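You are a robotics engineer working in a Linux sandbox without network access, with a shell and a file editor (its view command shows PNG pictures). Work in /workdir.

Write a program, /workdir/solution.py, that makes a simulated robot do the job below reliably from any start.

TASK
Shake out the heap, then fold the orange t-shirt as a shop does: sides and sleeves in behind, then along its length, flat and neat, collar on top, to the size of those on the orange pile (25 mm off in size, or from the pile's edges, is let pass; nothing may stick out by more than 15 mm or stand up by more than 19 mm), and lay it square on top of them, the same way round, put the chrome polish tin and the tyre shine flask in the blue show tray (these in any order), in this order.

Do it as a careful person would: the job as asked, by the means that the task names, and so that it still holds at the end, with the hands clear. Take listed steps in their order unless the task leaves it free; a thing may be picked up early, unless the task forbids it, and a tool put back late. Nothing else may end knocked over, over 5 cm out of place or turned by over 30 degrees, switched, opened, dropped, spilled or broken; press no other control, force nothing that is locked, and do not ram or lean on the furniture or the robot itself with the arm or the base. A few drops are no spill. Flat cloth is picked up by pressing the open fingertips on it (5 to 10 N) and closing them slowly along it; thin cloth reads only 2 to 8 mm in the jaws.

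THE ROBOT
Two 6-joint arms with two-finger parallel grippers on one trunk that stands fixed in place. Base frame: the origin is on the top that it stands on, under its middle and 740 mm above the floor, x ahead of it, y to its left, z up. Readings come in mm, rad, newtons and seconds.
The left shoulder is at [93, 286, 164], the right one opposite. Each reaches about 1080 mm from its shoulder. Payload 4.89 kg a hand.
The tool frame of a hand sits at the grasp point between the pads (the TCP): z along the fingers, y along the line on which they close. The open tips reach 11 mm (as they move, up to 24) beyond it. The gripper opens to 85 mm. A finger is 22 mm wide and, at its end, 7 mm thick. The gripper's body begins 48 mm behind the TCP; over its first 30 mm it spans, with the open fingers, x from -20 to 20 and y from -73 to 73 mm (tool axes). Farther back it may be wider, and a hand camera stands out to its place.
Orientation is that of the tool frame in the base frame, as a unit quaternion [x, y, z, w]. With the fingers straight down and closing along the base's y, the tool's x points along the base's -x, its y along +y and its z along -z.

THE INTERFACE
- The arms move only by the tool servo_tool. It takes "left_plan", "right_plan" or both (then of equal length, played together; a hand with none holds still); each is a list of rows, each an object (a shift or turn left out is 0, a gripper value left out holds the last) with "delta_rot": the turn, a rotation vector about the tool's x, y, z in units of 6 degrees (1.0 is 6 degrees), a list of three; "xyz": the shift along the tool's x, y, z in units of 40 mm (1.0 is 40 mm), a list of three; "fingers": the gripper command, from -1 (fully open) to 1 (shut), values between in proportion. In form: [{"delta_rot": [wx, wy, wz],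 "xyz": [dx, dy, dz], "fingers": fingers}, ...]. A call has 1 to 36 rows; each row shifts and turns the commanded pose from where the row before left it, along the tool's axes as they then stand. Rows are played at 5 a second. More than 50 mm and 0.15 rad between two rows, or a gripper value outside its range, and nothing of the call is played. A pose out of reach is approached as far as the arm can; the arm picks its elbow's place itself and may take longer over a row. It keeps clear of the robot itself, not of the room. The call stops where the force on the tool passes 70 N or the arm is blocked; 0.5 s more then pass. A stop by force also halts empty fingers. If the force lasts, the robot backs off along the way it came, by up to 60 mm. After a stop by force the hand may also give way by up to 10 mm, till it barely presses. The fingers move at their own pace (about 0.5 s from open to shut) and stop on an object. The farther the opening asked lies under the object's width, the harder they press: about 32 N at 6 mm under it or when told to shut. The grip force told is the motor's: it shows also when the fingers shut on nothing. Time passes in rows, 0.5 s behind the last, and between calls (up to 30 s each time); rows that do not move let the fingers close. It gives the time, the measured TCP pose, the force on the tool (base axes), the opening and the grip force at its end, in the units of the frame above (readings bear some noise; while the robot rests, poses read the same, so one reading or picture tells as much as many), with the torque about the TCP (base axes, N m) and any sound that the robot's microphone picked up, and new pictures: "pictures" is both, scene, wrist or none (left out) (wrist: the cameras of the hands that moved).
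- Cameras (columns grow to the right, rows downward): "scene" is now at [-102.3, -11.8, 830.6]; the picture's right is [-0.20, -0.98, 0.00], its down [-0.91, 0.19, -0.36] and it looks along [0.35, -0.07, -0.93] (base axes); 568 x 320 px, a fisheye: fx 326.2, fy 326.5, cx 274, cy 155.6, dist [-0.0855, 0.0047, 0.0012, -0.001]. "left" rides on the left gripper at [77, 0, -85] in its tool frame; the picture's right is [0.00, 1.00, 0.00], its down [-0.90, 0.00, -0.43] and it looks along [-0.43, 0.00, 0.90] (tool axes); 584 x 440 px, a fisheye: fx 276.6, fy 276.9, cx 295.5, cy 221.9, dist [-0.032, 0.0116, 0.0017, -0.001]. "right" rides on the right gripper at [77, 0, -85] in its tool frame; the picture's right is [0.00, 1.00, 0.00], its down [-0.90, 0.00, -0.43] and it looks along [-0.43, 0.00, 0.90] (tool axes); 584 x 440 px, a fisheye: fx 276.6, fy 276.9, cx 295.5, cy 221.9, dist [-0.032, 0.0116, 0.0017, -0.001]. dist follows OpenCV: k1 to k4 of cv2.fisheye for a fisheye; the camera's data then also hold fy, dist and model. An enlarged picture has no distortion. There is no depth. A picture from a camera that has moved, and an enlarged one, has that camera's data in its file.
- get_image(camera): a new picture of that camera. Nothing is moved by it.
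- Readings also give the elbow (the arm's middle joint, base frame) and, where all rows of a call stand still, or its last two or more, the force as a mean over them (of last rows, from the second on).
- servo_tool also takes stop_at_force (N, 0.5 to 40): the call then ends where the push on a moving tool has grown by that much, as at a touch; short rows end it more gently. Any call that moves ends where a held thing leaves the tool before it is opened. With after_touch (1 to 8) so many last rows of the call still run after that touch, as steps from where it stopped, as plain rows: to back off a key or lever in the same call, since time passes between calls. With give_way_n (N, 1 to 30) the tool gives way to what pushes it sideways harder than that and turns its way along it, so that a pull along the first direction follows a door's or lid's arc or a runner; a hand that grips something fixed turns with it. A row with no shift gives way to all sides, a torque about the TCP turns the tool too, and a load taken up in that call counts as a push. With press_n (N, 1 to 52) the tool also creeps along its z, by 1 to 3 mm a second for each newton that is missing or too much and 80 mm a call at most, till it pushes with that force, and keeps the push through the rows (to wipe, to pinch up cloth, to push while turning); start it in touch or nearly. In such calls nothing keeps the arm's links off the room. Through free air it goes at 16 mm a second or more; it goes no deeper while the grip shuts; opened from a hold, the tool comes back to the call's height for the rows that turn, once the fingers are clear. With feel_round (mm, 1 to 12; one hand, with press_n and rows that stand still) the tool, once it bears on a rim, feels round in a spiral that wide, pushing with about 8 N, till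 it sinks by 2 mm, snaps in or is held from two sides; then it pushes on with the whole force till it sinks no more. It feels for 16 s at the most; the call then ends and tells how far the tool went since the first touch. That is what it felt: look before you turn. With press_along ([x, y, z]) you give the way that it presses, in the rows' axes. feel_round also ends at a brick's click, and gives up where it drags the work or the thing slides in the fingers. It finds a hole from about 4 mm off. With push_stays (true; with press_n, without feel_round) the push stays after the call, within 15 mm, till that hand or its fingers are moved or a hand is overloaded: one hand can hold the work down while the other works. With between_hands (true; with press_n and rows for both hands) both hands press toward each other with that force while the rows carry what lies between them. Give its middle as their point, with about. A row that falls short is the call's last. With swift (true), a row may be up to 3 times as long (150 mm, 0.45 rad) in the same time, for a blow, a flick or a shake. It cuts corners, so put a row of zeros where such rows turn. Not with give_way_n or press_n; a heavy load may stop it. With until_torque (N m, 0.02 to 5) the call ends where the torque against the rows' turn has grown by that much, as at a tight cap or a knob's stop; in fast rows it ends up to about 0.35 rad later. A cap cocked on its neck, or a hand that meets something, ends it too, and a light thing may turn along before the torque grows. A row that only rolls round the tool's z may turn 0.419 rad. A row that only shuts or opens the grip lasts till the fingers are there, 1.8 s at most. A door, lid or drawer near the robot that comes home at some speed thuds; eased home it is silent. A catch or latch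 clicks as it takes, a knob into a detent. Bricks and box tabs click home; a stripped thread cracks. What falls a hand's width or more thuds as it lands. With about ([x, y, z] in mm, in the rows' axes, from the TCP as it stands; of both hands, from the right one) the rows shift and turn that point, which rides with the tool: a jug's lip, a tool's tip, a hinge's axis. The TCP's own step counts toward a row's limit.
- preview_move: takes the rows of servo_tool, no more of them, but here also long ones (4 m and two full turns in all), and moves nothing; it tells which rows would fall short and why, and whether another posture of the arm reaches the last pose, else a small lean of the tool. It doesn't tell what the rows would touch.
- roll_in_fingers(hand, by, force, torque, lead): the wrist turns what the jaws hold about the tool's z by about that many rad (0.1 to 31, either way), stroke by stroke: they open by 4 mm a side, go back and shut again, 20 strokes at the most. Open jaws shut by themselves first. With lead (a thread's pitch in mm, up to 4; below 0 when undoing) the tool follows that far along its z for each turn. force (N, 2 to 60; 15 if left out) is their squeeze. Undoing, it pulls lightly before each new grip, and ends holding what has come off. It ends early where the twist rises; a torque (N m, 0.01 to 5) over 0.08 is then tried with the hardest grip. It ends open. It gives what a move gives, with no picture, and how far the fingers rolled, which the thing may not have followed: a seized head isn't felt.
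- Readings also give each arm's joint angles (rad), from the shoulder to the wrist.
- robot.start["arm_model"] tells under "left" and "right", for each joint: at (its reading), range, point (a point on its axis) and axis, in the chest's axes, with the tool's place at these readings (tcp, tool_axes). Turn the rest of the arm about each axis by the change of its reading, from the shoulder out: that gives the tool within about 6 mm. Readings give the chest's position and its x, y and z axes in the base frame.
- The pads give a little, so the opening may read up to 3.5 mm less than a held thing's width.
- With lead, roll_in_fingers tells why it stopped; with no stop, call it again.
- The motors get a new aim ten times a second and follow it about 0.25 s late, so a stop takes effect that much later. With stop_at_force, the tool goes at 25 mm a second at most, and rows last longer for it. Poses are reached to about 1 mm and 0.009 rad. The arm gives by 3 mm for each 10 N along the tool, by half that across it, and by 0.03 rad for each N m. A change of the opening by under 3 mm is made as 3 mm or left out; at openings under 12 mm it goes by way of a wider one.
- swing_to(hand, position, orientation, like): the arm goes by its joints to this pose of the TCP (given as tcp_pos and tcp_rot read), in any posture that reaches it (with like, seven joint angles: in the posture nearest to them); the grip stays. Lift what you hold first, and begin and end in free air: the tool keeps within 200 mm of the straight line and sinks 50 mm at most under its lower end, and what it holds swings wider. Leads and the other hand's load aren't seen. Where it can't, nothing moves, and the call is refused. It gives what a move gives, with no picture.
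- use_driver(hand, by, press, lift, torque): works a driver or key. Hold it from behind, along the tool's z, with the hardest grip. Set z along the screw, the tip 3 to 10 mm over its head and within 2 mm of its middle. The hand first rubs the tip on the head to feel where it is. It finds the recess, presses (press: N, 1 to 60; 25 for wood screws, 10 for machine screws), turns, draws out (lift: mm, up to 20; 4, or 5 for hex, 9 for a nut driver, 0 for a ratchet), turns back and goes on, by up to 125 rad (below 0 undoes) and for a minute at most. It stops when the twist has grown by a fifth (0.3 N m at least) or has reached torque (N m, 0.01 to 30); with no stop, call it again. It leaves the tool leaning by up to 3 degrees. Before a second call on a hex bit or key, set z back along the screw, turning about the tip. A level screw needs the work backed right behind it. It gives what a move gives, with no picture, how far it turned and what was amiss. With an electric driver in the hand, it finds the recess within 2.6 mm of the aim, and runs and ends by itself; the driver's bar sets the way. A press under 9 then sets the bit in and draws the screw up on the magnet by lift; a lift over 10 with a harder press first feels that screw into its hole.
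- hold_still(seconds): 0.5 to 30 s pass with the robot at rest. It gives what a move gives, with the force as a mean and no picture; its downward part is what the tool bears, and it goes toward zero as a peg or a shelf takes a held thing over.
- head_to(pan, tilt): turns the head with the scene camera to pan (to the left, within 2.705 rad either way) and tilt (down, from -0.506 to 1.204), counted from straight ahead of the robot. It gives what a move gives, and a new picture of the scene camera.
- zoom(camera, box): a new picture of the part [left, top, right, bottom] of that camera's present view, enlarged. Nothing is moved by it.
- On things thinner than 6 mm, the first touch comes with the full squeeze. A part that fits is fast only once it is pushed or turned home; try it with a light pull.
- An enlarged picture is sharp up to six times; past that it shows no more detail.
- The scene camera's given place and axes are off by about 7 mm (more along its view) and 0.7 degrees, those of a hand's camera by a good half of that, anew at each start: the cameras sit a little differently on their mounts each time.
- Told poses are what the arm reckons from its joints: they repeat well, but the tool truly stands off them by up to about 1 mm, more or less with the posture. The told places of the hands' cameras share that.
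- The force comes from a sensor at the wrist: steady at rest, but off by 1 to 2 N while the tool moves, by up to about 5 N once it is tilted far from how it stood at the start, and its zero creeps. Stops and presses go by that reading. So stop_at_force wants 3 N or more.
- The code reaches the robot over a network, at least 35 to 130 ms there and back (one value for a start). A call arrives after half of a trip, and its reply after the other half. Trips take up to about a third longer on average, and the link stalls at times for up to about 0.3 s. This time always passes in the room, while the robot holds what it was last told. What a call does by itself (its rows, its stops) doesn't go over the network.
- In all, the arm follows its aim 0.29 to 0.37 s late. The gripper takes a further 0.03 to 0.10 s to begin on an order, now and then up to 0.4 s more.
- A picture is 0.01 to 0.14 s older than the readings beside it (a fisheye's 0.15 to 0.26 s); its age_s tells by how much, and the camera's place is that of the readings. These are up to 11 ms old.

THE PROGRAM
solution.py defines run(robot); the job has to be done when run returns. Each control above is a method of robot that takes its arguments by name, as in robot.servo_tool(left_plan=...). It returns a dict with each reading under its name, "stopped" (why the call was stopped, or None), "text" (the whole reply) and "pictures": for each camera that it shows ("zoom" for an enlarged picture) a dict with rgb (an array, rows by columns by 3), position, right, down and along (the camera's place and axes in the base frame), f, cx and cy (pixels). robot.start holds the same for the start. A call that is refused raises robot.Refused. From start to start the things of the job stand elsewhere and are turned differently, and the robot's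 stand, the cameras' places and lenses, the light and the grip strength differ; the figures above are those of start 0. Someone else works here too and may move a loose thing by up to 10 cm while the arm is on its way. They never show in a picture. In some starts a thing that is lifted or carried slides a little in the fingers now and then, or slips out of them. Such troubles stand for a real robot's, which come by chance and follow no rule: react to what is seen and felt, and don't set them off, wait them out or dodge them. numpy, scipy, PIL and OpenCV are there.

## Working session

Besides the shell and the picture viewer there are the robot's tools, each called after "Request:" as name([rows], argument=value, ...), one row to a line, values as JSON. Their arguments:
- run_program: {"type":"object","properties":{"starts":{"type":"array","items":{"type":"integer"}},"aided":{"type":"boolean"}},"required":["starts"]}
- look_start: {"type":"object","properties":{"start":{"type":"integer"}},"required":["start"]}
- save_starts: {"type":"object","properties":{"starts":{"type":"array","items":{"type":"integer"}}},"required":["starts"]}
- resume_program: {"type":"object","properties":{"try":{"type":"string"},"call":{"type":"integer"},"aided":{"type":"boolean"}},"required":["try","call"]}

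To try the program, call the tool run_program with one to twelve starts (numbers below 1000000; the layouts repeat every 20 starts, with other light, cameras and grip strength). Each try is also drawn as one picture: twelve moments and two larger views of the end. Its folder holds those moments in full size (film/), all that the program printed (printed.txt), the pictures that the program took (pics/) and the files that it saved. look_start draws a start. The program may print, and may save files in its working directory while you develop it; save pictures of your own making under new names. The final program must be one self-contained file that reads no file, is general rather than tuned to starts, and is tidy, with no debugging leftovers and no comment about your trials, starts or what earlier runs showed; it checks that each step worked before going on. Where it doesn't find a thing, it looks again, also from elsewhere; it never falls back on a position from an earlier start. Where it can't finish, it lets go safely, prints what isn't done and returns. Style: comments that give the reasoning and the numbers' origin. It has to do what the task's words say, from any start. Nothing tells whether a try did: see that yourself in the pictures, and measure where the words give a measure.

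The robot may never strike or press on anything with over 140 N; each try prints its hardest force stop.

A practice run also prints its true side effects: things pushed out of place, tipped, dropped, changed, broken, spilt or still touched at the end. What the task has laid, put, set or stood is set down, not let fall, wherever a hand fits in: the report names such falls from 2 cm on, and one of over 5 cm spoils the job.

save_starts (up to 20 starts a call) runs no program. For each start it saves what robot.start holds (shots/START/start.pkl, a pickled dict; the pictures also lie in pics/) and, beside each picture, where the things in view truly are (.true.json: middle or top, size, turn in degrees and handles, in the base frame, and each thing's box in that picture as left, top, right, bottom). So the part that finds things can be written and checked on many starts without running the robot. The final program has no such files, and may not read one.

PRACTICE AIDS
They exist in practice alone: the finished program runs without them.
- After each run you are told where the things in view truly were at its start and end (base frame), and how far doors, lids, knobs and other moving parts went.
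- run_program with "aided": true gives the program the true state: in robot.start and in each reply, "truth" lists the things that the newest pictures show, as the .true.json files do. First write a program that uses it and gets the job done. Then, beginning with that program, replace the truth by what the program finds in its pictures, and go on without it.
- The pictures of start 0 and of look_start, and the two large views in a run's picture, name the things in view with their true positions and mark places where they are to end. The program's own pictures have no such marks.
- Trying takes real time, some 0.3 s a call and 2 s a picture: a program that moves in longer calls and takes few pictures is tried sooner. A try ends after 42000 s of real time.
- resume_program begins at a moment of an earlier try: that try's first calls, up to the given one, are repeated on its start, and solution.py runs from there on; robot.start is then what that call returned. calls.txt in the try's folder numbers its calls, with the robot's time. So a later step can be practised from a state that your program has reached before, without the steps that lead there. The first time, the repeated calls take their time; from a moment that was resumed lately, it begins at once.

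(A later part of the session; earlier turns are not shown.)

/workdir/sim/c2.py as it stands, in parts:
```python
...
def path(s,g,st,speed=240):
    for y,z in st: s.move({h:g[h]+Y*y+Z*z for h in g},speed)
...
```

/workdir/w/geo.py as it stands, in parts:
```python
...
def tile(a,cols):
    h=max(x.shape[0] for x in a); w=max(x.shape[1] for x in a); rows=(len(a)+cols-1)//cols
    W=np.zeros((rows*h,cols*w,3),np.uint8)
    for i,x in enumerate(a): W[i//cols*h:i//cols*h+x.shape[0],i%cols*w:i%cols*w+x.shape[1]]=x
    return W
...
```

```bash
cd /workdir; for s in 40 41 42 43 47 48; do echo "### $s"; grep -E "stopped|Stopped|Looking again|Letting go|@@|It is folded|It stays" runs/019_start$s/log.txt | cut -c1-330; done
```

```text
### 40
@@ seen 9 True [-149.5 -159.8] [142.7 180.6] off [-3.4 10.4] top 30.0 hump [-96.1 -89.2] it is not of the pile's size
@@ stack top 42.0 centre [-4, -15, 13] corners [[-152, -153, 25], [135, -165, 27], [-131, 147, 0], [132, 165, 13]] neck [4, 153, 2] own [[-26, 110, 15], [54, 125, 18], [-58, 21, 9], [25, -2, 11]] pile err [1, -5] 0.7
117 servo_tool  9 wall  23.7 t=235.5 | L [ 684.  -130.    98.6] y25 l0 w85.0 g0 F[-0.5 -0.6  0.4] stopped in row 4 (left hand): the held thing left the tool; the commanded pose is now the measured one
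Looking again, since a move was stopped: stopped in row 4 (left hand): the held thing left the tool; the commanded pose is now the measured one
@@ seen 11 True [-153.1 -158.1] [141.5 179.9] off [-5.8 10.9] top 18.0 hump [-94.2 -99. ] it is not of the pile's size
@@ !a move was stopped: stopped in row 4 (le top 34.0 centre [-5, -16, 11] corners [[-152, -154, 19], [134, -166, 9], [-136, 144, 0], [132, 164, 16]] neck [4, 154, 2] own [[-28, 109, 14], [54, 125, 18], [-57, 20, 9], [25, -2, 11]] pile err [1, -5] 0.7
@@ seen 12 True [-152.8 -174.5] [141.4 160.5] off [-5.7 -7. ] top 20.0 hump [ -94.  -107.9] it is not of the pile's size
@@ centre_on_pile top 34.0 centre [-4, -18, 11] corners [[-153, -156, 18], [134, -166, 8], [-136, 143, 3], [133, 158, 21]] neck [3, 154, 2] own [[-28, 108, 13], [55, 124, 18], [-57, 20, 9], [25, -2, 12]] pile err [-6, 9] 0.7
@@ seen 13 True [-151.8 -161.6] [141.9 175. ] off [-4.9  6.7] top 18.0 hump [-95.3 -87.4] it is not of the pile's size
@@ centre_on_pile top 34.0 centre [-5, -16, 11] corners [[-155, -153, 19], [133, -167, 9], [-133, 146, 2], [135, 158, 19]] neck [6, 155, 2] own [[-26, 110, 12], [56, 124, 17], [-56, 21, 10], [26, -2, 12]] pile err [0, -5] -0.3
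The t-shirt is on the pile, but forced. It is folded anew.
### 41
@@ seen 8 True [-147.6 -169.1] [153.9 204.9] off [ 3.1 17.9] top 42.0 hump [-105.9 -119. ] it doesn't lie flat
@@ stack top 44.0 centre [1, -8, 11] corners [[-148, -164, 9], [156, -154, 9], [-109, 169, 5], [134, 174, 3]] neck [40, 168, 2] own [[-47, 97, 12], [25, 124, 9], [-58, 43, 9], [27, 13, 22]] pile err [1, -5] -0.6
@@ seen 9 True [-149.2 -188. ] [151.4 184.8] off [ 1.1 -1.6] top 34.0 hump [-63.4   4.1] None
@@ pat top 34.0 centre [1, -11, 11] corners [[-139, -173, 18], [156, -156, 5], [-117, 162, 8], [136, 171, 4]] neck [36, 170, 2] own [[-50, 96, 11], [26, 124, 9], [-59, 41, 9], [26, 13, 22]] pile err [-2, 10] -0.6
@@ seen 10 True [-149.1 -188.6] [151.5 183.7] off [ 1.2 -2.4] top 32.0 hump [37.  -8.8] None
@@ pat top 34.0 centre [1, -11, 11] corners [[-139, -173, 18], [156, -157, 5], [-118, 162, 8], [136, 171, 4]] neck [36, 170, 2] own [[-50, 96, 11], [26, 124, 9], [-61, 41, 9], [27, 12, 22]] pile err [-2, 10] -0.6
@@ seen 11 True [-149.  -188.7] [152.3 183.5] off [ 1.6 -2.6] top 34.0 hump [ 46.4 -76.2] None
@@ pat top 30.0 centre [1, -11, 10] corners [[-139, -173, 18], [156, -157, 5], [-117, 162, 8], [136, 171, 3]] neck [35, 169, 2] own [[-49, 95, 11], [26, 124, 9], [-60, 41, 9], [26, 14, 20]] pile err [-2, 10] -0.6
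The t-shirt is on the pile, but forced. It is folded anew.
157 servo_tool 34 wall  81.4 t=313.9 | L [673.5 116.2 536. ] y-144 l0 w0.0 g31 F[-0.4  0.6 -0.3] | R [ 223.2 -274.3  528.6] y34 l0 w9.3 g27 F[ 1.2  0.5 -1.4] stopped in row 11 (left hand): the held thing left the tool; the commanded pose is now the measured one
Looking again, since a move was stopped: stopped in row 11 (left hand): the held thing left the tool; the commanded pose is now the measured one
Looking again, since the shirt's lowest corner is not in view
@@ seen 27 True [-140.2 -174. ] [148.3 202.6] off [ 4.1 14.3] top 56.0 hump [  62.8 -112.4] it doesn't lie flat
@@ stack top 41.0 centre [1, -12, 14] corners [[-138, -169, 9], [147, -149, 22], [-128, 138, 11], [129, 184, -1]] neck [30, 170, 2] own [[-61, 107, 9], [6, 117, 10], [-65, 39, 8], [27, 25, 25]] pile err [2, -1] -0.1
@@ seen 28 True [-140.3 -176.9] [149.7 198.3] off [ 4.7 10.7] top 40.0 hump [  52.1 -113.9] it doesn't lie flat
@@ pat top 35.0 centre [2, -14, 12] corners [[-137, -176, 9], [144, -150, 19], [-133, 131, 10], [134, 179, -3]] neck [30, 168, 2] own [[-62, 106, 8], [8, 115, 10], [-66, 38, 8], [26, 24, 24]] pile err [1, -2] -0.1
@@ seen 29 True [-140.2 -176.5] [149.2 197.2] off [ 4.5 10.3] top 36.0 hump [ 38.5 -77.5] None
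@@ pat top 31.0 centre [1, -13, 11] corners [[-136, -175, 10], [143, -149, 19], [-133, 132, 10], [134, 179, -3]] neck [29, 169, 2] own [[-62, 107, 8], [7, 116, 10], [-66, 38, 8], [26, 24, 23]] pile err [0, -1] -0.1
@@ seen 30 True [-140.2 -176.9] [149.2 197.9] off [ 4.5 10.5] top 36.0 hump [  82.7 -115.3] None
@@ pat top 30.0 centre [1, -13, 11] corners [[-137, -176, 9], [143, -149, 19], [-133, 132, 10], [134, 179, -3]] neck [29, 169, 2] own [[-62, 106, 8], [7, 116, 10], [-66, 38, 8], [27, 25, 19]] pile err [0, -1] -0.1
375 servo_tool  4 wall   2.4 t=782.4 | R [ 163.4 -398.    70.8] y-44 l0 w85.0 g0 F[ 0.5  0.2 -0.6] stopped in row 4 (right hand): the force on the tool changed by as much as was asked; the commanded pose now lies on the row's line, as far along as the tool go
384 servo_tool  4 wall   2.6 t=796.5 | R [ 157.  -402.1   67.3] y-44 l0 w85.0 g0 F[ 0.8  0.4 -0.3] stopped in row 4 (right hand): the force on the tool changed by as much as was asked; the commanded pose now lies on the row's line, as far along as the tool go
393 servo_tool  4 wall   2.6 t=810.6 | R [ 153.2 -406.4   65.2] y-43 l0 w85.0 g0 F[ 0.5  0.4 -0.5] stopped in row 4 (right hand): the force on the tool changed by as much as was asked; the commanded pose now lies on the row's line, as far along as the tool go
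Stopped, since it could not be stood in the tray. Not done: putting the flask in the tray, putting the tin in the tray
@@ END top 30.0 centre [2, -14, 11] corners [[-136, -175, 9], [143, -149, 19], [-132, 133, 10], [134, 179, -3]] neck [30, 169, 2] own [[-61, 107, 8], [9, 116, 10], [-66, 38, 8], [28, 25, 19]] pile err [1, 13] 1.7
### 42
@@ seen 8 True [-145.7 -180.6] [145.2 177. ] off [-0.3 -1.8] top 48.0 hump [ -93. -117.] it doesn't lie flat
@@ stack top 46.0 centre [-3, -23, 14] corners [[-143, -153, 21], [141, -170, 12], [-132, 137, 10], [134, 154, 12]] neck [5, 150, 2] own [[-62, 108, 15], [44, 133, 8], [-56, 17, 10], [42, -8, 13]] pile err [4, -2] 0.1
108 servo_tool  7 wall  24.8 t=226.5 | L [ 689.  -173.5   97.2] y26 l0 w85.0 g0 F[0.1 0.1 0.2] stopped in row 4 (left hand): the held thing left the tool; the commanded pose is now the measured one
Looking again, since a move was stopped: stopped in row 4 (left hand): the held thing left the tool; the commanded pose is now the measured one
@@ seen 10 True [-145.7 -180.3] [145.5 176.4] off [-0.1 -2. ] top 36.0 hump [ -88.6 -112.5] None
@@ !a move was stopped: stopped in row 4 (le top 35.0 centre [-3, -23, 12] corners [[-143, -154, 12], [140, -171, 9], [-134, 132, 12], [134, 153, 14]] neck [5, 151, 2] own [[-63, 107, 15], [44, 133, 8], [-57, 15, 11], [41, -7, 13]] pile err [4, -1] 0.1
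@@ seen 11 True [-146.4 -179.5] [145.  175.4] off [-0.7 -2.1] top 36.0 hump [ -96.6 -115.2] None
@@ pat top 35.0 centre [-3, -23, 12] corners [[-142, -156, 13], [140, -171, 9], [-136, 131, 12], [134, 153, 14]] neck [4, 151, 2] own [[-64, 106, 15], [44, 133, 8], [-58, 15, 9], [41, -7, 13]] pile err [4, -1] 0.1
@@ seen 12 True [-147.  -179.8] [145. 177.] off [-1.  -1.4] top 36.0 hump [ -93.9 -118.8] None
@@ pat top 35.0 centre [-3, -23, 12] corners [[-142, -156, 13], [140, -171, 9], [-137, 128, 12], [134, 153, 14]] neck [3, 150, 2] own [[-65, 106, 16], [44, 133, 8], [-59, 16, 9], [41, -7, 13]] pile err [4, -1] 0.1
@@ seen 13 True [-157.1 -181.7] [134.8 174.9] off [-11.1  -3.4] top 38.0 hump [-102.9 -114.4] None
@@ centre_on_pile top 37.0 centre [-8, -25, 12] corners [[-143, -159, 8], [140, -167, 16], [-145, 123, 12], [123, 148, 22]] neck [-7, 146, 2] own [[-73, 102, 17], [38, 132, 8], [-64, 13, 8], [34, -6, 13]] pile err [7, 0] 0.1
@@ seen 14 True [-141.  -180.3] [149.7 177.1] off [ 4.3 -1.6] top 38.0 hump [ -89.5 -109.8] None
@@ centre_on_pile top 37.0 centre [-6, -25, 12] corners [[-142, -158, 10], [142, -168, 13], [-146, 119, 14], [126, 152, 16]] neck [-6, 148, 2] own [[-73, 102, 17], [37, 132, 8], [-62, 13, 10], [37, -6, 13]] pile err [-3, -5] 1.1
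The t-shirt is on the pile, but forced. It is folded anew.
175 servo_tool 35 wall  61.0 t=351.3 | L [778.2 178.6 457.2] y-144 l0 w0.0 g30 F[0.3 0.1 0.3] | R [107.2 -63.9 453.4] y34 l0 w5.5 g28 F[-0.2 -0.1 -1.2] stopped in row 16 (left hand): the held thing left the tool; the commanded pose is now the measured one
Looking again, since a move was stopped: stopped in row 16 (left hand): the held thing left the tool; the commanded pose is now the measured one
221 servo_tool 33 wall  49.8 t=467.5 | L [731.7 143.8 523.6] y-145 l0 w6.5 g9 F[-0.1  0.6 -1. ] | R [ 140.7 -124.   522.8] y35 l0 w0.0 g29 F[-1.1 -0.6 -0.5] stopped in row 13 (right hand): the held thing left the tool; the commanded pose is now the measured one
Looking again, since a move was stopped: stopped in row 13 (right hand): the held thing left the tool; the commanded pose is now the measured one
@@ seen 35 True [-155.2 -166.9] [142.7 205.1] off [-6.2 19.1] top 64.0 hump [ 83.7 -95.7] it doesn't lie flat
@@ stack top 69.0 centre [-8, -3, 15] corners [[-154, -136, 20], [138, -143, 49], [-112, 187, -7], [122, 173, 1]] neck [31, 166, 2] own [[-110, 107, 5], [59, 129, 7], [-57, 20, 10], [13, 13, 20]] pile err [5, -4] 0.7
401 servo_tool  3 wall  19.3 t=878.7 | L [897.4 -64.8  93.5] y25 l0 w85.0 g0 F[-0.2  0.5 -0.1] stopped in row 3 (left hand): the held thing left the tool; the commanded pose is now the measured one
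Looking again, since a move was stopped: stopped in row 3 (left hand): the held thing left the tool; the commanded pose is now the measured one
@@ seen 37 True [-148.1 -180.9] [150.  186.4] off [0.9 2.8] top 42.0 hump [ 7.3 -3.3] it doesn't lie flat
@@ !a move was stopped: stopped in row 3 (le top 44.0 centre [-8, -8, 13] corners [[-153, -149, 12], [146, -156, 16], [-123, 177, -1], [130, 169, 1]] neck [31, 167, 2] own [[-111, 103, 5], [60, 127, 7], [-57, 19, 11], [14, 12, 20]] pile err [-8, 7] 0.7
@@ seen 38 True [-148.5 -180.6] [149.8 190. ] off [0.7 4.7] top 40.0 hump [ 95.2 -89.9] it doesn't lie flat
@@ pat top 42.0 centre [-8, -8, 12] corners [[-153, -149, 12], [145, -155, 16], [-122, 176, 0], [131, 169, 1]] neck [31, 168, 2] own [[-111, 103, 5], [60, 128, 7], [-57, 19, 11], [16, 14, 11]] pile err [-8, 7] 0.7
@@ seen 39 True [-148.3 -180.5] [150.1 187.2] off [0.9 3.3] top 36.0 hump [-68.8 -30. ] None
@@ pat top 35.0 centre [-8, -7, 12] corners [[-153, -148, 12], [146, -154, 18], [-123, 177, 0], [131, 169, 1]] neck [32, 169, 2] own [[-112, 104, 5], [60, 128, 7], [-57, 20, 11], [17, 15, 12]] pile err [-8, 8] 0.7
450 servo_tool  7 wall   3.7 t=964.7 | R [190.2 -99.3  50.9] y60 l0 w44.0 g18 F[-1.3  0.5  0.1] stopped in row 7 (right hand): the force on the tool changed by as much as was asked; the commanded pose now lies on the row's line, as far along as the tool go
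471 servo_tool  6 wall   3.5 t=995.4 | R [ 151.7 -165.4   13.4] y60 l0 w50.8 g17 F[-0.6  0.4 -0.6] stopped in row 6 (right hand): the force on the tool changed by as much as was asked; the commanded pose now lies on the row's line, as far along as the tool go
@@ END top 35.0 centre [-6, -7, 12] corners [[-154, -147, 12], [146, -156, 18], [-120, 179, 0], [134, 168, 1]] neck [35, 169, 2] own [[-108, 105, 5], [63, 127, 7], [-56, 21, 11], [19, 14, 13]] pile err [3, 14] -1.4
### 43
 90 servo_tool 35 wall  60.9 t=212.1 | L [835.1 190.5 431.1] y-144 l0 w4.3 g28 F[-0.3  0.8 -0.2] | R [142.9 -58.4 427.4] y34 l0 w0.0 g23 F[ 0.4 -0.1  0. ] stopped in row 16 (right hand): the held thing left the tool; the commanded pose is now the measured one
Looking again, since a move was stopped: stopped in row 16 (right hand): the held thing left the tool; the commanded pose is now the measured one
137 servo_tool 34 wall  68.8 t=327.2 | L [787.  155.9 414.8] y-144 l0 w0.0 g0 F[0.  0.8 0.5] | R [150.  -76.5 413.1] y34 l0 w4.3 g27 F[ 0.4  0.4 -0.3] stopped in row 17 (left hand): the held thing left the tool; the commanded pose is now the measured one
Looking again, since a move was stopped: stopped in row 17 (left hand): the held thing left the tool; the commanded pose is now the measured one
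Letting go here, since a hand can't get to its goal
143 servo_tool  7 wall   6.7 t=335.6 | L [ 461.5 -134.8  628.1] y0 l0 w81.6 g0 F[  1.4 -11.3   8.1] | R [438.  -74.7 336.9] y35 l0 w85.0 g0 F[ 0.1 -0.1  0.2] stopped in row 2 (left hand): the arm was blocked (hand on the other arm); the commanded pose is now the measured one
Stopped, since a move was stopped: stopped in row 2 (left hand): the arm was blocked (hand on the other arm); the commanded pose is now the measured one. Not done: folding the t-shirt onto the pile, putting the flask in the tray, putting the tin in the tray
@@ END top 63.0 centre [-572, -136, -4] corners [[-694, -166, -23], [-680, -40, -22], [-438, -246, -34], [-422, -90, -30]] neck [-564, -125, -37] own [[-526, -144, 33], [-512, -255, -37], [-674, -148, -38], [-607, -185, -35]] pile err [1, 0] -0.0
### 47
@@ seen 8 True [-137.9 -172.4] [157.3 159.8] off [ 9.7 -6.3] top 52.0 hump [ -6.8 -51.9] it is not of the pile's size
@@ stack top 61.0 centre [17, -30, 20] corners [[-130, -153, 23], [159, -168, 13], [-107, 152, 1], [133, 162, -4]] neck [23, 155, 12] own [[-42, -28, 18], [93, 122, 9], [2, -31, 20], [-3, -15, 30]] pile err [2, -4] -1.0
@@ seen 9 True [-137.9 -169.5] [156.9 167.1] off [ 9.5 -1.2] top 46.0 hump [ -6.3 -50. ] it is not of the pile's size
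@@ pat top 55.0 centre [18, -31, 17] corners [[-124, -156, 6], [157, -168, 17], [-110, 149, 1], [135, 161, -2]] neck [23, 155, 12] own [[-40, -28, 17], [94, 121, 9], [3, -31, 18], [-2, -15, 28]] pile err [1, -4] -1.0
119 servo_tool  7 wall  17.4 t=230.3 | L [783.5 -54.6 102.1] y14 l0 w84.6 g0 F[ 0.2  0.5 -0.1] stopped in row 3 (left hand): the held thing left the tool; the commanded pose is now the measured one
Looking again, since a move was stopped: stopped in row 3 (left hand): the held thing left the tool; the commanded pose is now the measured one
@@ seen 11 True [-138.4 -168.1] [156.9 171.9] off [9.2 1.9] top 38.0 hump [ 20.9 -56.8] it is not of the pile's size
@@ !a move was stopped: stopped in row 3 (le top 49.0 centre [18, -31, 16] corners [[-123, -155, 7], [157, -169, 8], [-110, 148, 1], [135, 160, -2]] neck [23, 154, 12] own [[-42, -27, 16], [94, 120, 9], [8, -32, 12], [0, -14, 23]] pile err [2, -4] -1.0
131 servo_tool  3 wall  20.0 t=244.3 | L [840.2 -47.6 100.5] y14 l0 w84.6 g0 F[ 0.2  0.5 -0.5] stopped in row 3 (left hand): the held thing left the tool; the commanded pose is now the measured one
Looking again, since a move was stopped: stopped in row 3 (left hand): the held thing left the tool; the commanded pose is now the measured one
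@@ seen 13 True [-137.9 -166.6] [156.4 162.4] off [ 9.2 -2.1] top 36.0 hump [-11.2 -44.6] it is not of the pile's size
@@ !a move was stopped: stopped in row 3 (le top 47.0 centre [18, -31, 15] corners [[-124, -156, 7], [156, -168, 8], [-111, 148, 1], [134, 159, -2]] neck [23, 155, 12] own [[-43, -27, 16], [94, 120, 9], [5, -31, 11], [-1, -14, 22]] pile err [1, -5] -1.0
@@ seen 14 True [-134.5 -163.7] [160.7 148.2] off [13.1 -7.8] top 34.0 hump [-15.5 -45.6] it is not of the pile's size
@@ centre_on_pile top 47.0 centre [20, -29, 15] corners [[-123, -153, 14], [158, -167, 9], [-111, 148, 1], [131, 169, -6]] neck [23, 156, 12] own [[-42, -27, 15], [95, 119, 10], [6, -30, 11], [-1, -12, 22]] pile err [1, -5] -1.0
@@ seen 15 True [-140.4 -172.4] [155.9 147.6] off [  7.8 -12.4] top 36.0 hump [ -2.9 -44.6] it is not of the pile's size
@@ centre_on_pile top 48.0 centre [17, -32, 15] corners [[-124, -155, 7], [157, -170, 8], [-111, 147, 1], [137, 162, -1]] neck [23, 159, 10] own [[-43, -27, 15], [96, 114, 9], [4, -31, 11], [-3, -12, 22]] pile err [2, -3] -1.0
The t-shirt is on the pile, but forced. It is folded anew.
179 servo_tool 35 wall  75.4 t=331.1 | L [819.9 161.3 423. ] y-145 l0 w0.0 g8 F[ 0.6  0.3 -0.3] | R [139.3 -86.8 419.7] y35 l0 w3.1 g33 F[-0.3 -0.1 -0.1] stopped in row 16 (left hand): the held thing left the tool; the commanded pose is now the measured one
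Looking again, since a move was stopped: stopped in row 16 (left hand): the held thing left the tool; the commanded pose is now the measured one
Letting go here, since a hand can't get to its goal
### 48
@@ seen 8 True [-149.6 -176. ] [138.1 187. ] off [-5.7  5.5] top 50.0 hump [-101.6 -118.1] it doesn't lie flat
@@ stack top 49.0 centre [-6, -19, 13] corners [[-140, -152, 29], [127, -169, 18], [-131, 141, 11], [133, 167, 7]] neck [8, 154, 2] own [[-62, 103, 16], [13, 106, 16], [-57, 34, 5], [38, -1, 14]] pile err [3, -2] 0.1
@@ seen 9 True [-148.9 -177. ] [139.7 181.9] off [-4.6  2.5] top 34.0 hump [  44.1 -113.4] None
@@ pat top 36.0 centre [-6, -21, 11] corners [[-142, -161, 20], [126, -172, 7], [-135, 136, 11], [136, 162, 8]] neck [8, 154, 2] own [[-63, 102, 16], [14, 105, 16], [-58, 33, 5], [37, -2, 14]] pile err [3, -3] 0.1
@@ seen 10 True [-148.8 -177.3] [140.2 182.5] off [-4.3  2.6] top 34.0 hump [-80.3  26.5] None
@@ pat top 36.0 centre [-6, -21, 11] corners [[-141, -161, 20], [127, -173, 8], [-135, 136, 11], [136, 162, 8]] neck [8, 154, 2] own [[-63, 102, 16], [14, 105, 16], [-58, 33, 5], [37, -2, 14]] pile err [3, -3] 0.1
@@ seen 11 True [-148.8 -177.1] [140.1 183.5] off [-4.4  3.2] top 34.0 hump [-100.7 -116.3] None
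@@ pat top 36.0 centre [-6, -21, 11] corners [[-141, -161, 20], [127, -173, 8], [-133, 136, 11], [136, 162, 8]] neck [8, 154, 2] own [[-63, 102, 16], [14, 105, 16], [-59, 33, 5], [37, -2, 14]] pile err [3, -3] 0.1
The t-shirt is on the pile, but forced. It is folded anew.
@@ seen 20 True [-143.6 -170.6] [147.2 194.6] off [ 1.8 12. ] top 52.0 hump [-91.4 -94. ] it doesn't lie flat
@@ stack top 50.0 centre [-8, -21, 15] corners [[-131, -152, 11], [131, -177, 28], [-134, 167, 2], [136, 141, 6]] neck [-3, 164, 2] own [[-115, 51, 8], [107, 111, 13], [-21, -19, 10], [13, -11, 10]] pile err [5, -4] 0.7
260 servo_tool  7 wall  18.5 t=535.9 | L [ 700.4 -183.8   97.2] y22 l1 w84.9 g0 F[ 0.1 -0.8 -0.3] stopped in row 4 (left hand): the held thing left the tool; the commanded pose is now the measured one
Looking again, since a move was stopped: stopped in row 4 (left hand): the held thing left the tool; the commanded pose is now the measured one
@@ seen 22 True [-144.4 -170.7] [147.6 194.8] off [ 1.6 12.1] top 40.0 hump [ -90.  -101.1] it doesn't lie flat
@@ !a move was stopped: stopped in row 4 (le top 38.0 centre [-7, -22, 13] corners [[-130, -157, 6], [132, -181, 12], [-134, 166, 4], [136, 139, 7]] neck [-3, 164, 2] own [[-115, 50, 8], [108, 110, 13], [-20, -18, 10], [15, -11, 10]] pile err [5, -4] 0.7
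@@ seen 23 True [-144.6 -171.1] [147.7 194.2] off [ 1.6 11.6] top 38.0 hump [-92.2 -95.8] None
@@ pat top 38.0 centre [-7, -22, 13] corners [[-129, -158, 5], [132, -181, 12], [-135, 164, 4], [136, 139, 7]] neck [-3, 164, 2] own [[-115, 50, 8], [108, 110, 13], [-21, -19, 10], [15, -11, 10]] pile err [5, -4] 0.7
282 servo_tool  3 wall  18.7 t=561.9 | L [ 708.  -118.7   98.5] y22 l0 w84.9 g0 F[ 0.3 -0.1  0. ] stopped in row 3 (left hand): the held thing left the tool; the commanded pose is now the measured one
Looking again, since a move was stopped: stopped in row 3 (left hand): the held thing left the tool; the commanded pose is now the measured one
@@ seen 25 True [-144.4 -171.4] [147.6 193.9] off [ 1.6 11.2] top 38.0 hump [-93.5 -88.8] None
@@ !a move was stopped: stopped in row 3 (le top 38.0 centre [-7, -22, 13] corners [[-129, -158, 5], [132, -181, 12], [-135, 163, 4], [136, 139, 7]] neck [-3, 164, 2] own [[-115, 50, 8], [108, 110, 13], [-21, -19, 10], [15, -11, 10]] pile err [5, -4] 0.7
311 servo_tool  7 wall   4.1 t=610.2 | R [ 223.6 -104.4   46.8] y84 l0 w44.0 g18 F[ 0.   0.6 -1.2] stopped in row 7 (right hand): the force on the tool changed by as much as was asked; the commanded pose now lies on the row's line, as far along as the tool go
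332 servo_tool  5 wall   3.3 t=637.8 | R [ 217.6 -180.2   13.7] y84 l0 w51.1 g18 F[ 0.6  0.3 -0.4] stopped in row 5 (right hand): the force on the tool changed by as much as was asked; the commanded pose now lies on the row's line, as far along as the tool go
@@ END top 38.0 centre [-7, -22, 13] corners [[-129, -159, 5], [134, -181, 12], [-135, 163, 5], [137, 141, 8]] neck [-3, 164, 2] own [[-114, 50, 8], [107, 111, 13], [-21, -19, 10], [16, -11, 10]] pile err [4, 13] 1.6
```

```bash
cd /workdir && cat w/show.py; cat w/big.py; ls runs/019_start43; SC=0.55 COLS=7 python3 w/show.py '019_*' 'v_0[1-7]*'
```

```text
import sys,glob,os
sys.path.insert(0,'/workdir/w')
from geo import *
# show.py run_dir pattern... -> w/t.png
d=sys.argv[1]; a=[]
sc=float(os.environ.get('SC',1)); cols=int(os.environ.get('COLS',3))
for pat in sys.argv[2:]:
    for f in sorted(glob.glob(f'/workdir/runs/{d}/{pat}')):
        im=cv2.imread(f); im=cv2.resize(im,None,fx=sc,fy=sc,interpolation=cv2.INTER_AREA)
        cv2.putText(im,f.split('/')[3][:12]+' '+os.path.basename(f)[:-4],(4,14),0,0.45,(0,255,0),1); a.append(im)
cv2.imwrite('/workdir/w/t.png',tile(a,cols))
import sys,glob,pickle,os
sys.path.insert(0,'/workdir/w')
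from geo import tile
from st import pix
import numpy as np, cv2
ims=[]
for f in sorted(glob.glob('/workdir/runs/'+sys.argv[1])):
    two=pickle.load(open(f,'rb')); P=two[int(os.environ.get('K',1))]; c=(two[0]['position'][:2]+two[1]['position'][:2])/2+[60,0]
    g=np.stack(np.meshgrid(np.arange(220,-220,-0.7),np.arange(250,-250,-0.7),indexing='ij'),-1)+c
    im=cv2.remap(P['rgb'],pix(P,np.dstack([g,np.full(g.shape[:2],55 if 'stack' in f else 18)])),None,cv2.INTER_CUBIC)[:,:,::-1].copy()
    im=np.uint8(np.clip(im*1.25,0,255)); cv2.putText(im,f.split('/')[3][4:]+' '+os.path.basename(f)[:-4],(4,14),0,0.5,(0,255,0),1); ims.append(im)
cv2.imwrite('/workdir/w/t.png',tile(ims,int(os.environ.get('COLS',3))))
calls.txt
film
film.png
g_05_left.png
g_05_right.png
log.pkl
log.txt
pics
printed.txt
s_01_after_x.png
s_02_after_lay_diagonal.png
s_03_after_lay_face_down.png
s_04_after_fold_side.png
s_05_after_fold_hem.png
s_06_after_fold_hem.png
s_07_after_lay_diagonal.png
s_08_trouble.png
s_09_trouble.png
s_10_after_x.png
s_11_after_lay_diagonal.png
s_12_after_lay_diagonal.png
s_13_trouble.png
s_14_trouble.png
solution.py
v_01_x.png
v_02_lay_diagonal.png
v_03_lay_face_down.png
v_04_fold_side.png
v_05_fold_hem.png
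v_06_fold_hem.png
v_07_lay_diagonal.png
v_10_x.png
v_11_lay_diagonal.png
v_12_lay_diagonal.png
```

View /workdir/w/t.png

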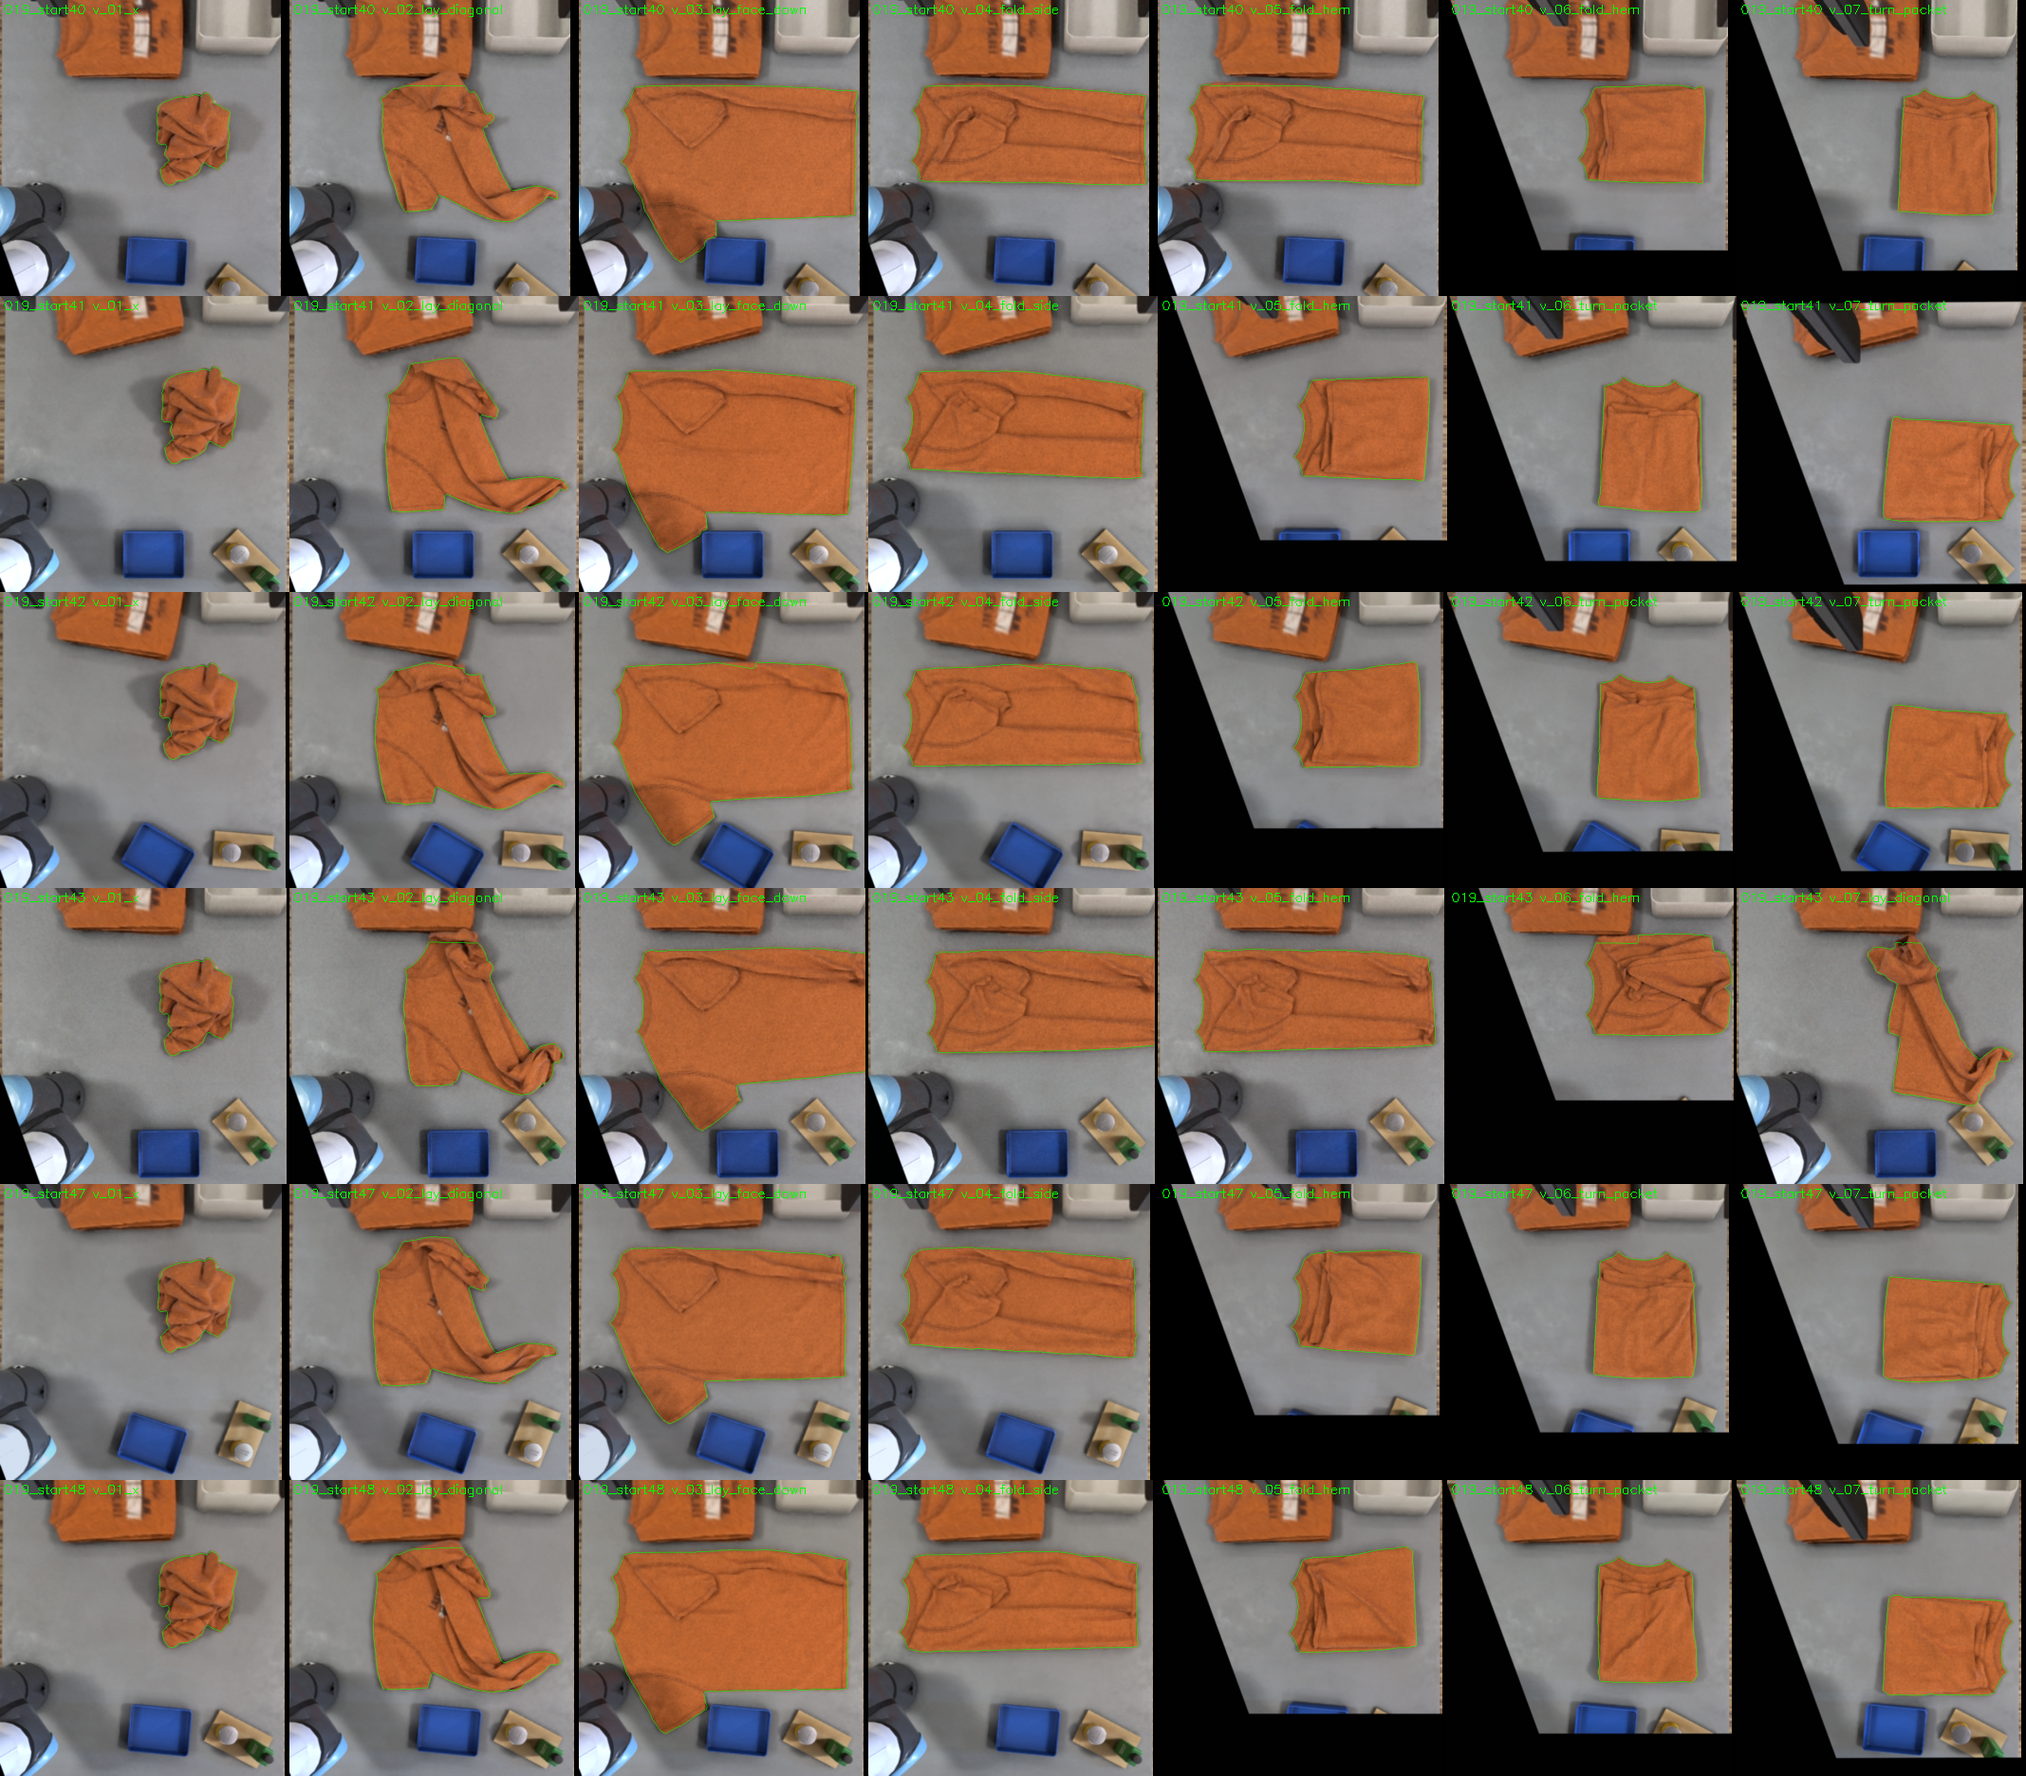

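```bash
cd /workdir && cat > w/seq.py <<'EOF'
import sys,glob,os
sys.path.insert(0,'/workdir/w')
from geo import *
a=[]
for f in sorted(glob.glob(f'/workdir/runs/{sys.argv[1]}/v_*')):
    n=os.path.basename(f)
    if int(n[2:4])<int(sys.argv[2]) or 'turn' in n: continue
    im=cv2.imread(f); sc=float(os.environ.get('SC',.4)); im=cv2.resize(im,None,fx=sc,fy=sc,interpolation=cv2.INTER_AREA)
    cv2.putText(im,f.split('/')[3][9:]+' '+n[2:-4],(4,14),0,0.45,(0,255,0),1); a.append(im)
cv2.imwrite('/workdir/w/t.png',tile(a,int(os.environ.get('COLS',9))))
EOF
python3 w/seq.py '019_*' 7; grep -n "== fold_hem" -A14 runs/019_start43/log.txt | cut -c1-220 | tail -16
```

```text
--
111:== fold_hem (Blob(Box([619.4 -28.3] 0.9deg 294x688) area 188268 fill 0.93), Box([616.9 -25.5] 0.0deg 280x684)) min 20.2
112- 54 servo_tool 10 wall   2.3 t=118.9 | L [ 713.8 -343.    56.6] y-179 l4 w70.3 g0 F[0.1 0.3 0.1] | R [ 519.9 -363.    58.6] y0 l4 w70.3 g0 F[0.1 0.2 0.2] 
113- 55 servo_tool  2 wall   8.9 t=120.1 | L [ 715.1 -346.6    2.9] y179 l3 w70.8 g0 F[-0.4  1.1  4.9] | R [ 519.5 -363.5    2.6] y0 l4 w70.3 g0 F[-0.5  0.2  2.3] 
114-      T [[636, -329, 10], [525, -350, 24], [656, 151, 22], [594, 141, 5]] [603, 293, 2] 0.54 37.0
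115- 56 servo_tool  7 wall 107.4 t=127.2 | L [ 715.5 -313.4    3.2] y179 l26 w3.6 g27 F[-1.8 -0.6  5.5] | R [ 519.2 -358.5   16.1] y0 l22 w85.0 g28 F[ -1.1 -50.1   0.3] 
116-      T [[634, -323, 6], [538, -370, 22], [655, 137, 22], [592, 128, 5]] [601, 284, 2] 0.53 40.0
117- 57 get_image   0 wall   3.3 
118- 58 get_image   0 wall   3.0 
119- 59 servo_tool 31 wall 107.4 t=134.7 | L [713.  -18.4  68.8] y-179 l12 w54.7 g0 F[-0.5  0.5 -0.5] | R [517.2  16.8  87.8] y0 l14 w55.2 g0 F[-0.8 -0.7  0.1] 
120-      T [[614, -111, 16], [757, -379, 5], [702, -138, 14], [639, -148, 5]] [650, 6, 2] 0.32 63.0
121-== find_shirt () min 24.1
122- 60 servo_tool 11 wall   6.0 t=138.8 | L [ 461.1 -129.3  619.8] y0 l0 w84.7 g0 F[-0.4  0.4 -0.3] | R [  61.9 -481.2  390.4] y45 l0 w85.0 g0 F[-0.4  0.4 -0.3] 
123- 61 hold_still  0 wall   0.8 t=139.9 
124- 62 zoom        0 wall   0.9 
125- 63 servo_tool  5 wall   2.1 t=142.8 | L [ 674.4 -188.1  439.2] y0 l0 w84.7 g0 F[0.  0.8 0.3] | R [  59.3 -479.3  389.7] y45 l0 w85.0 g0 F[-0.1  0.1  0.5] 
```

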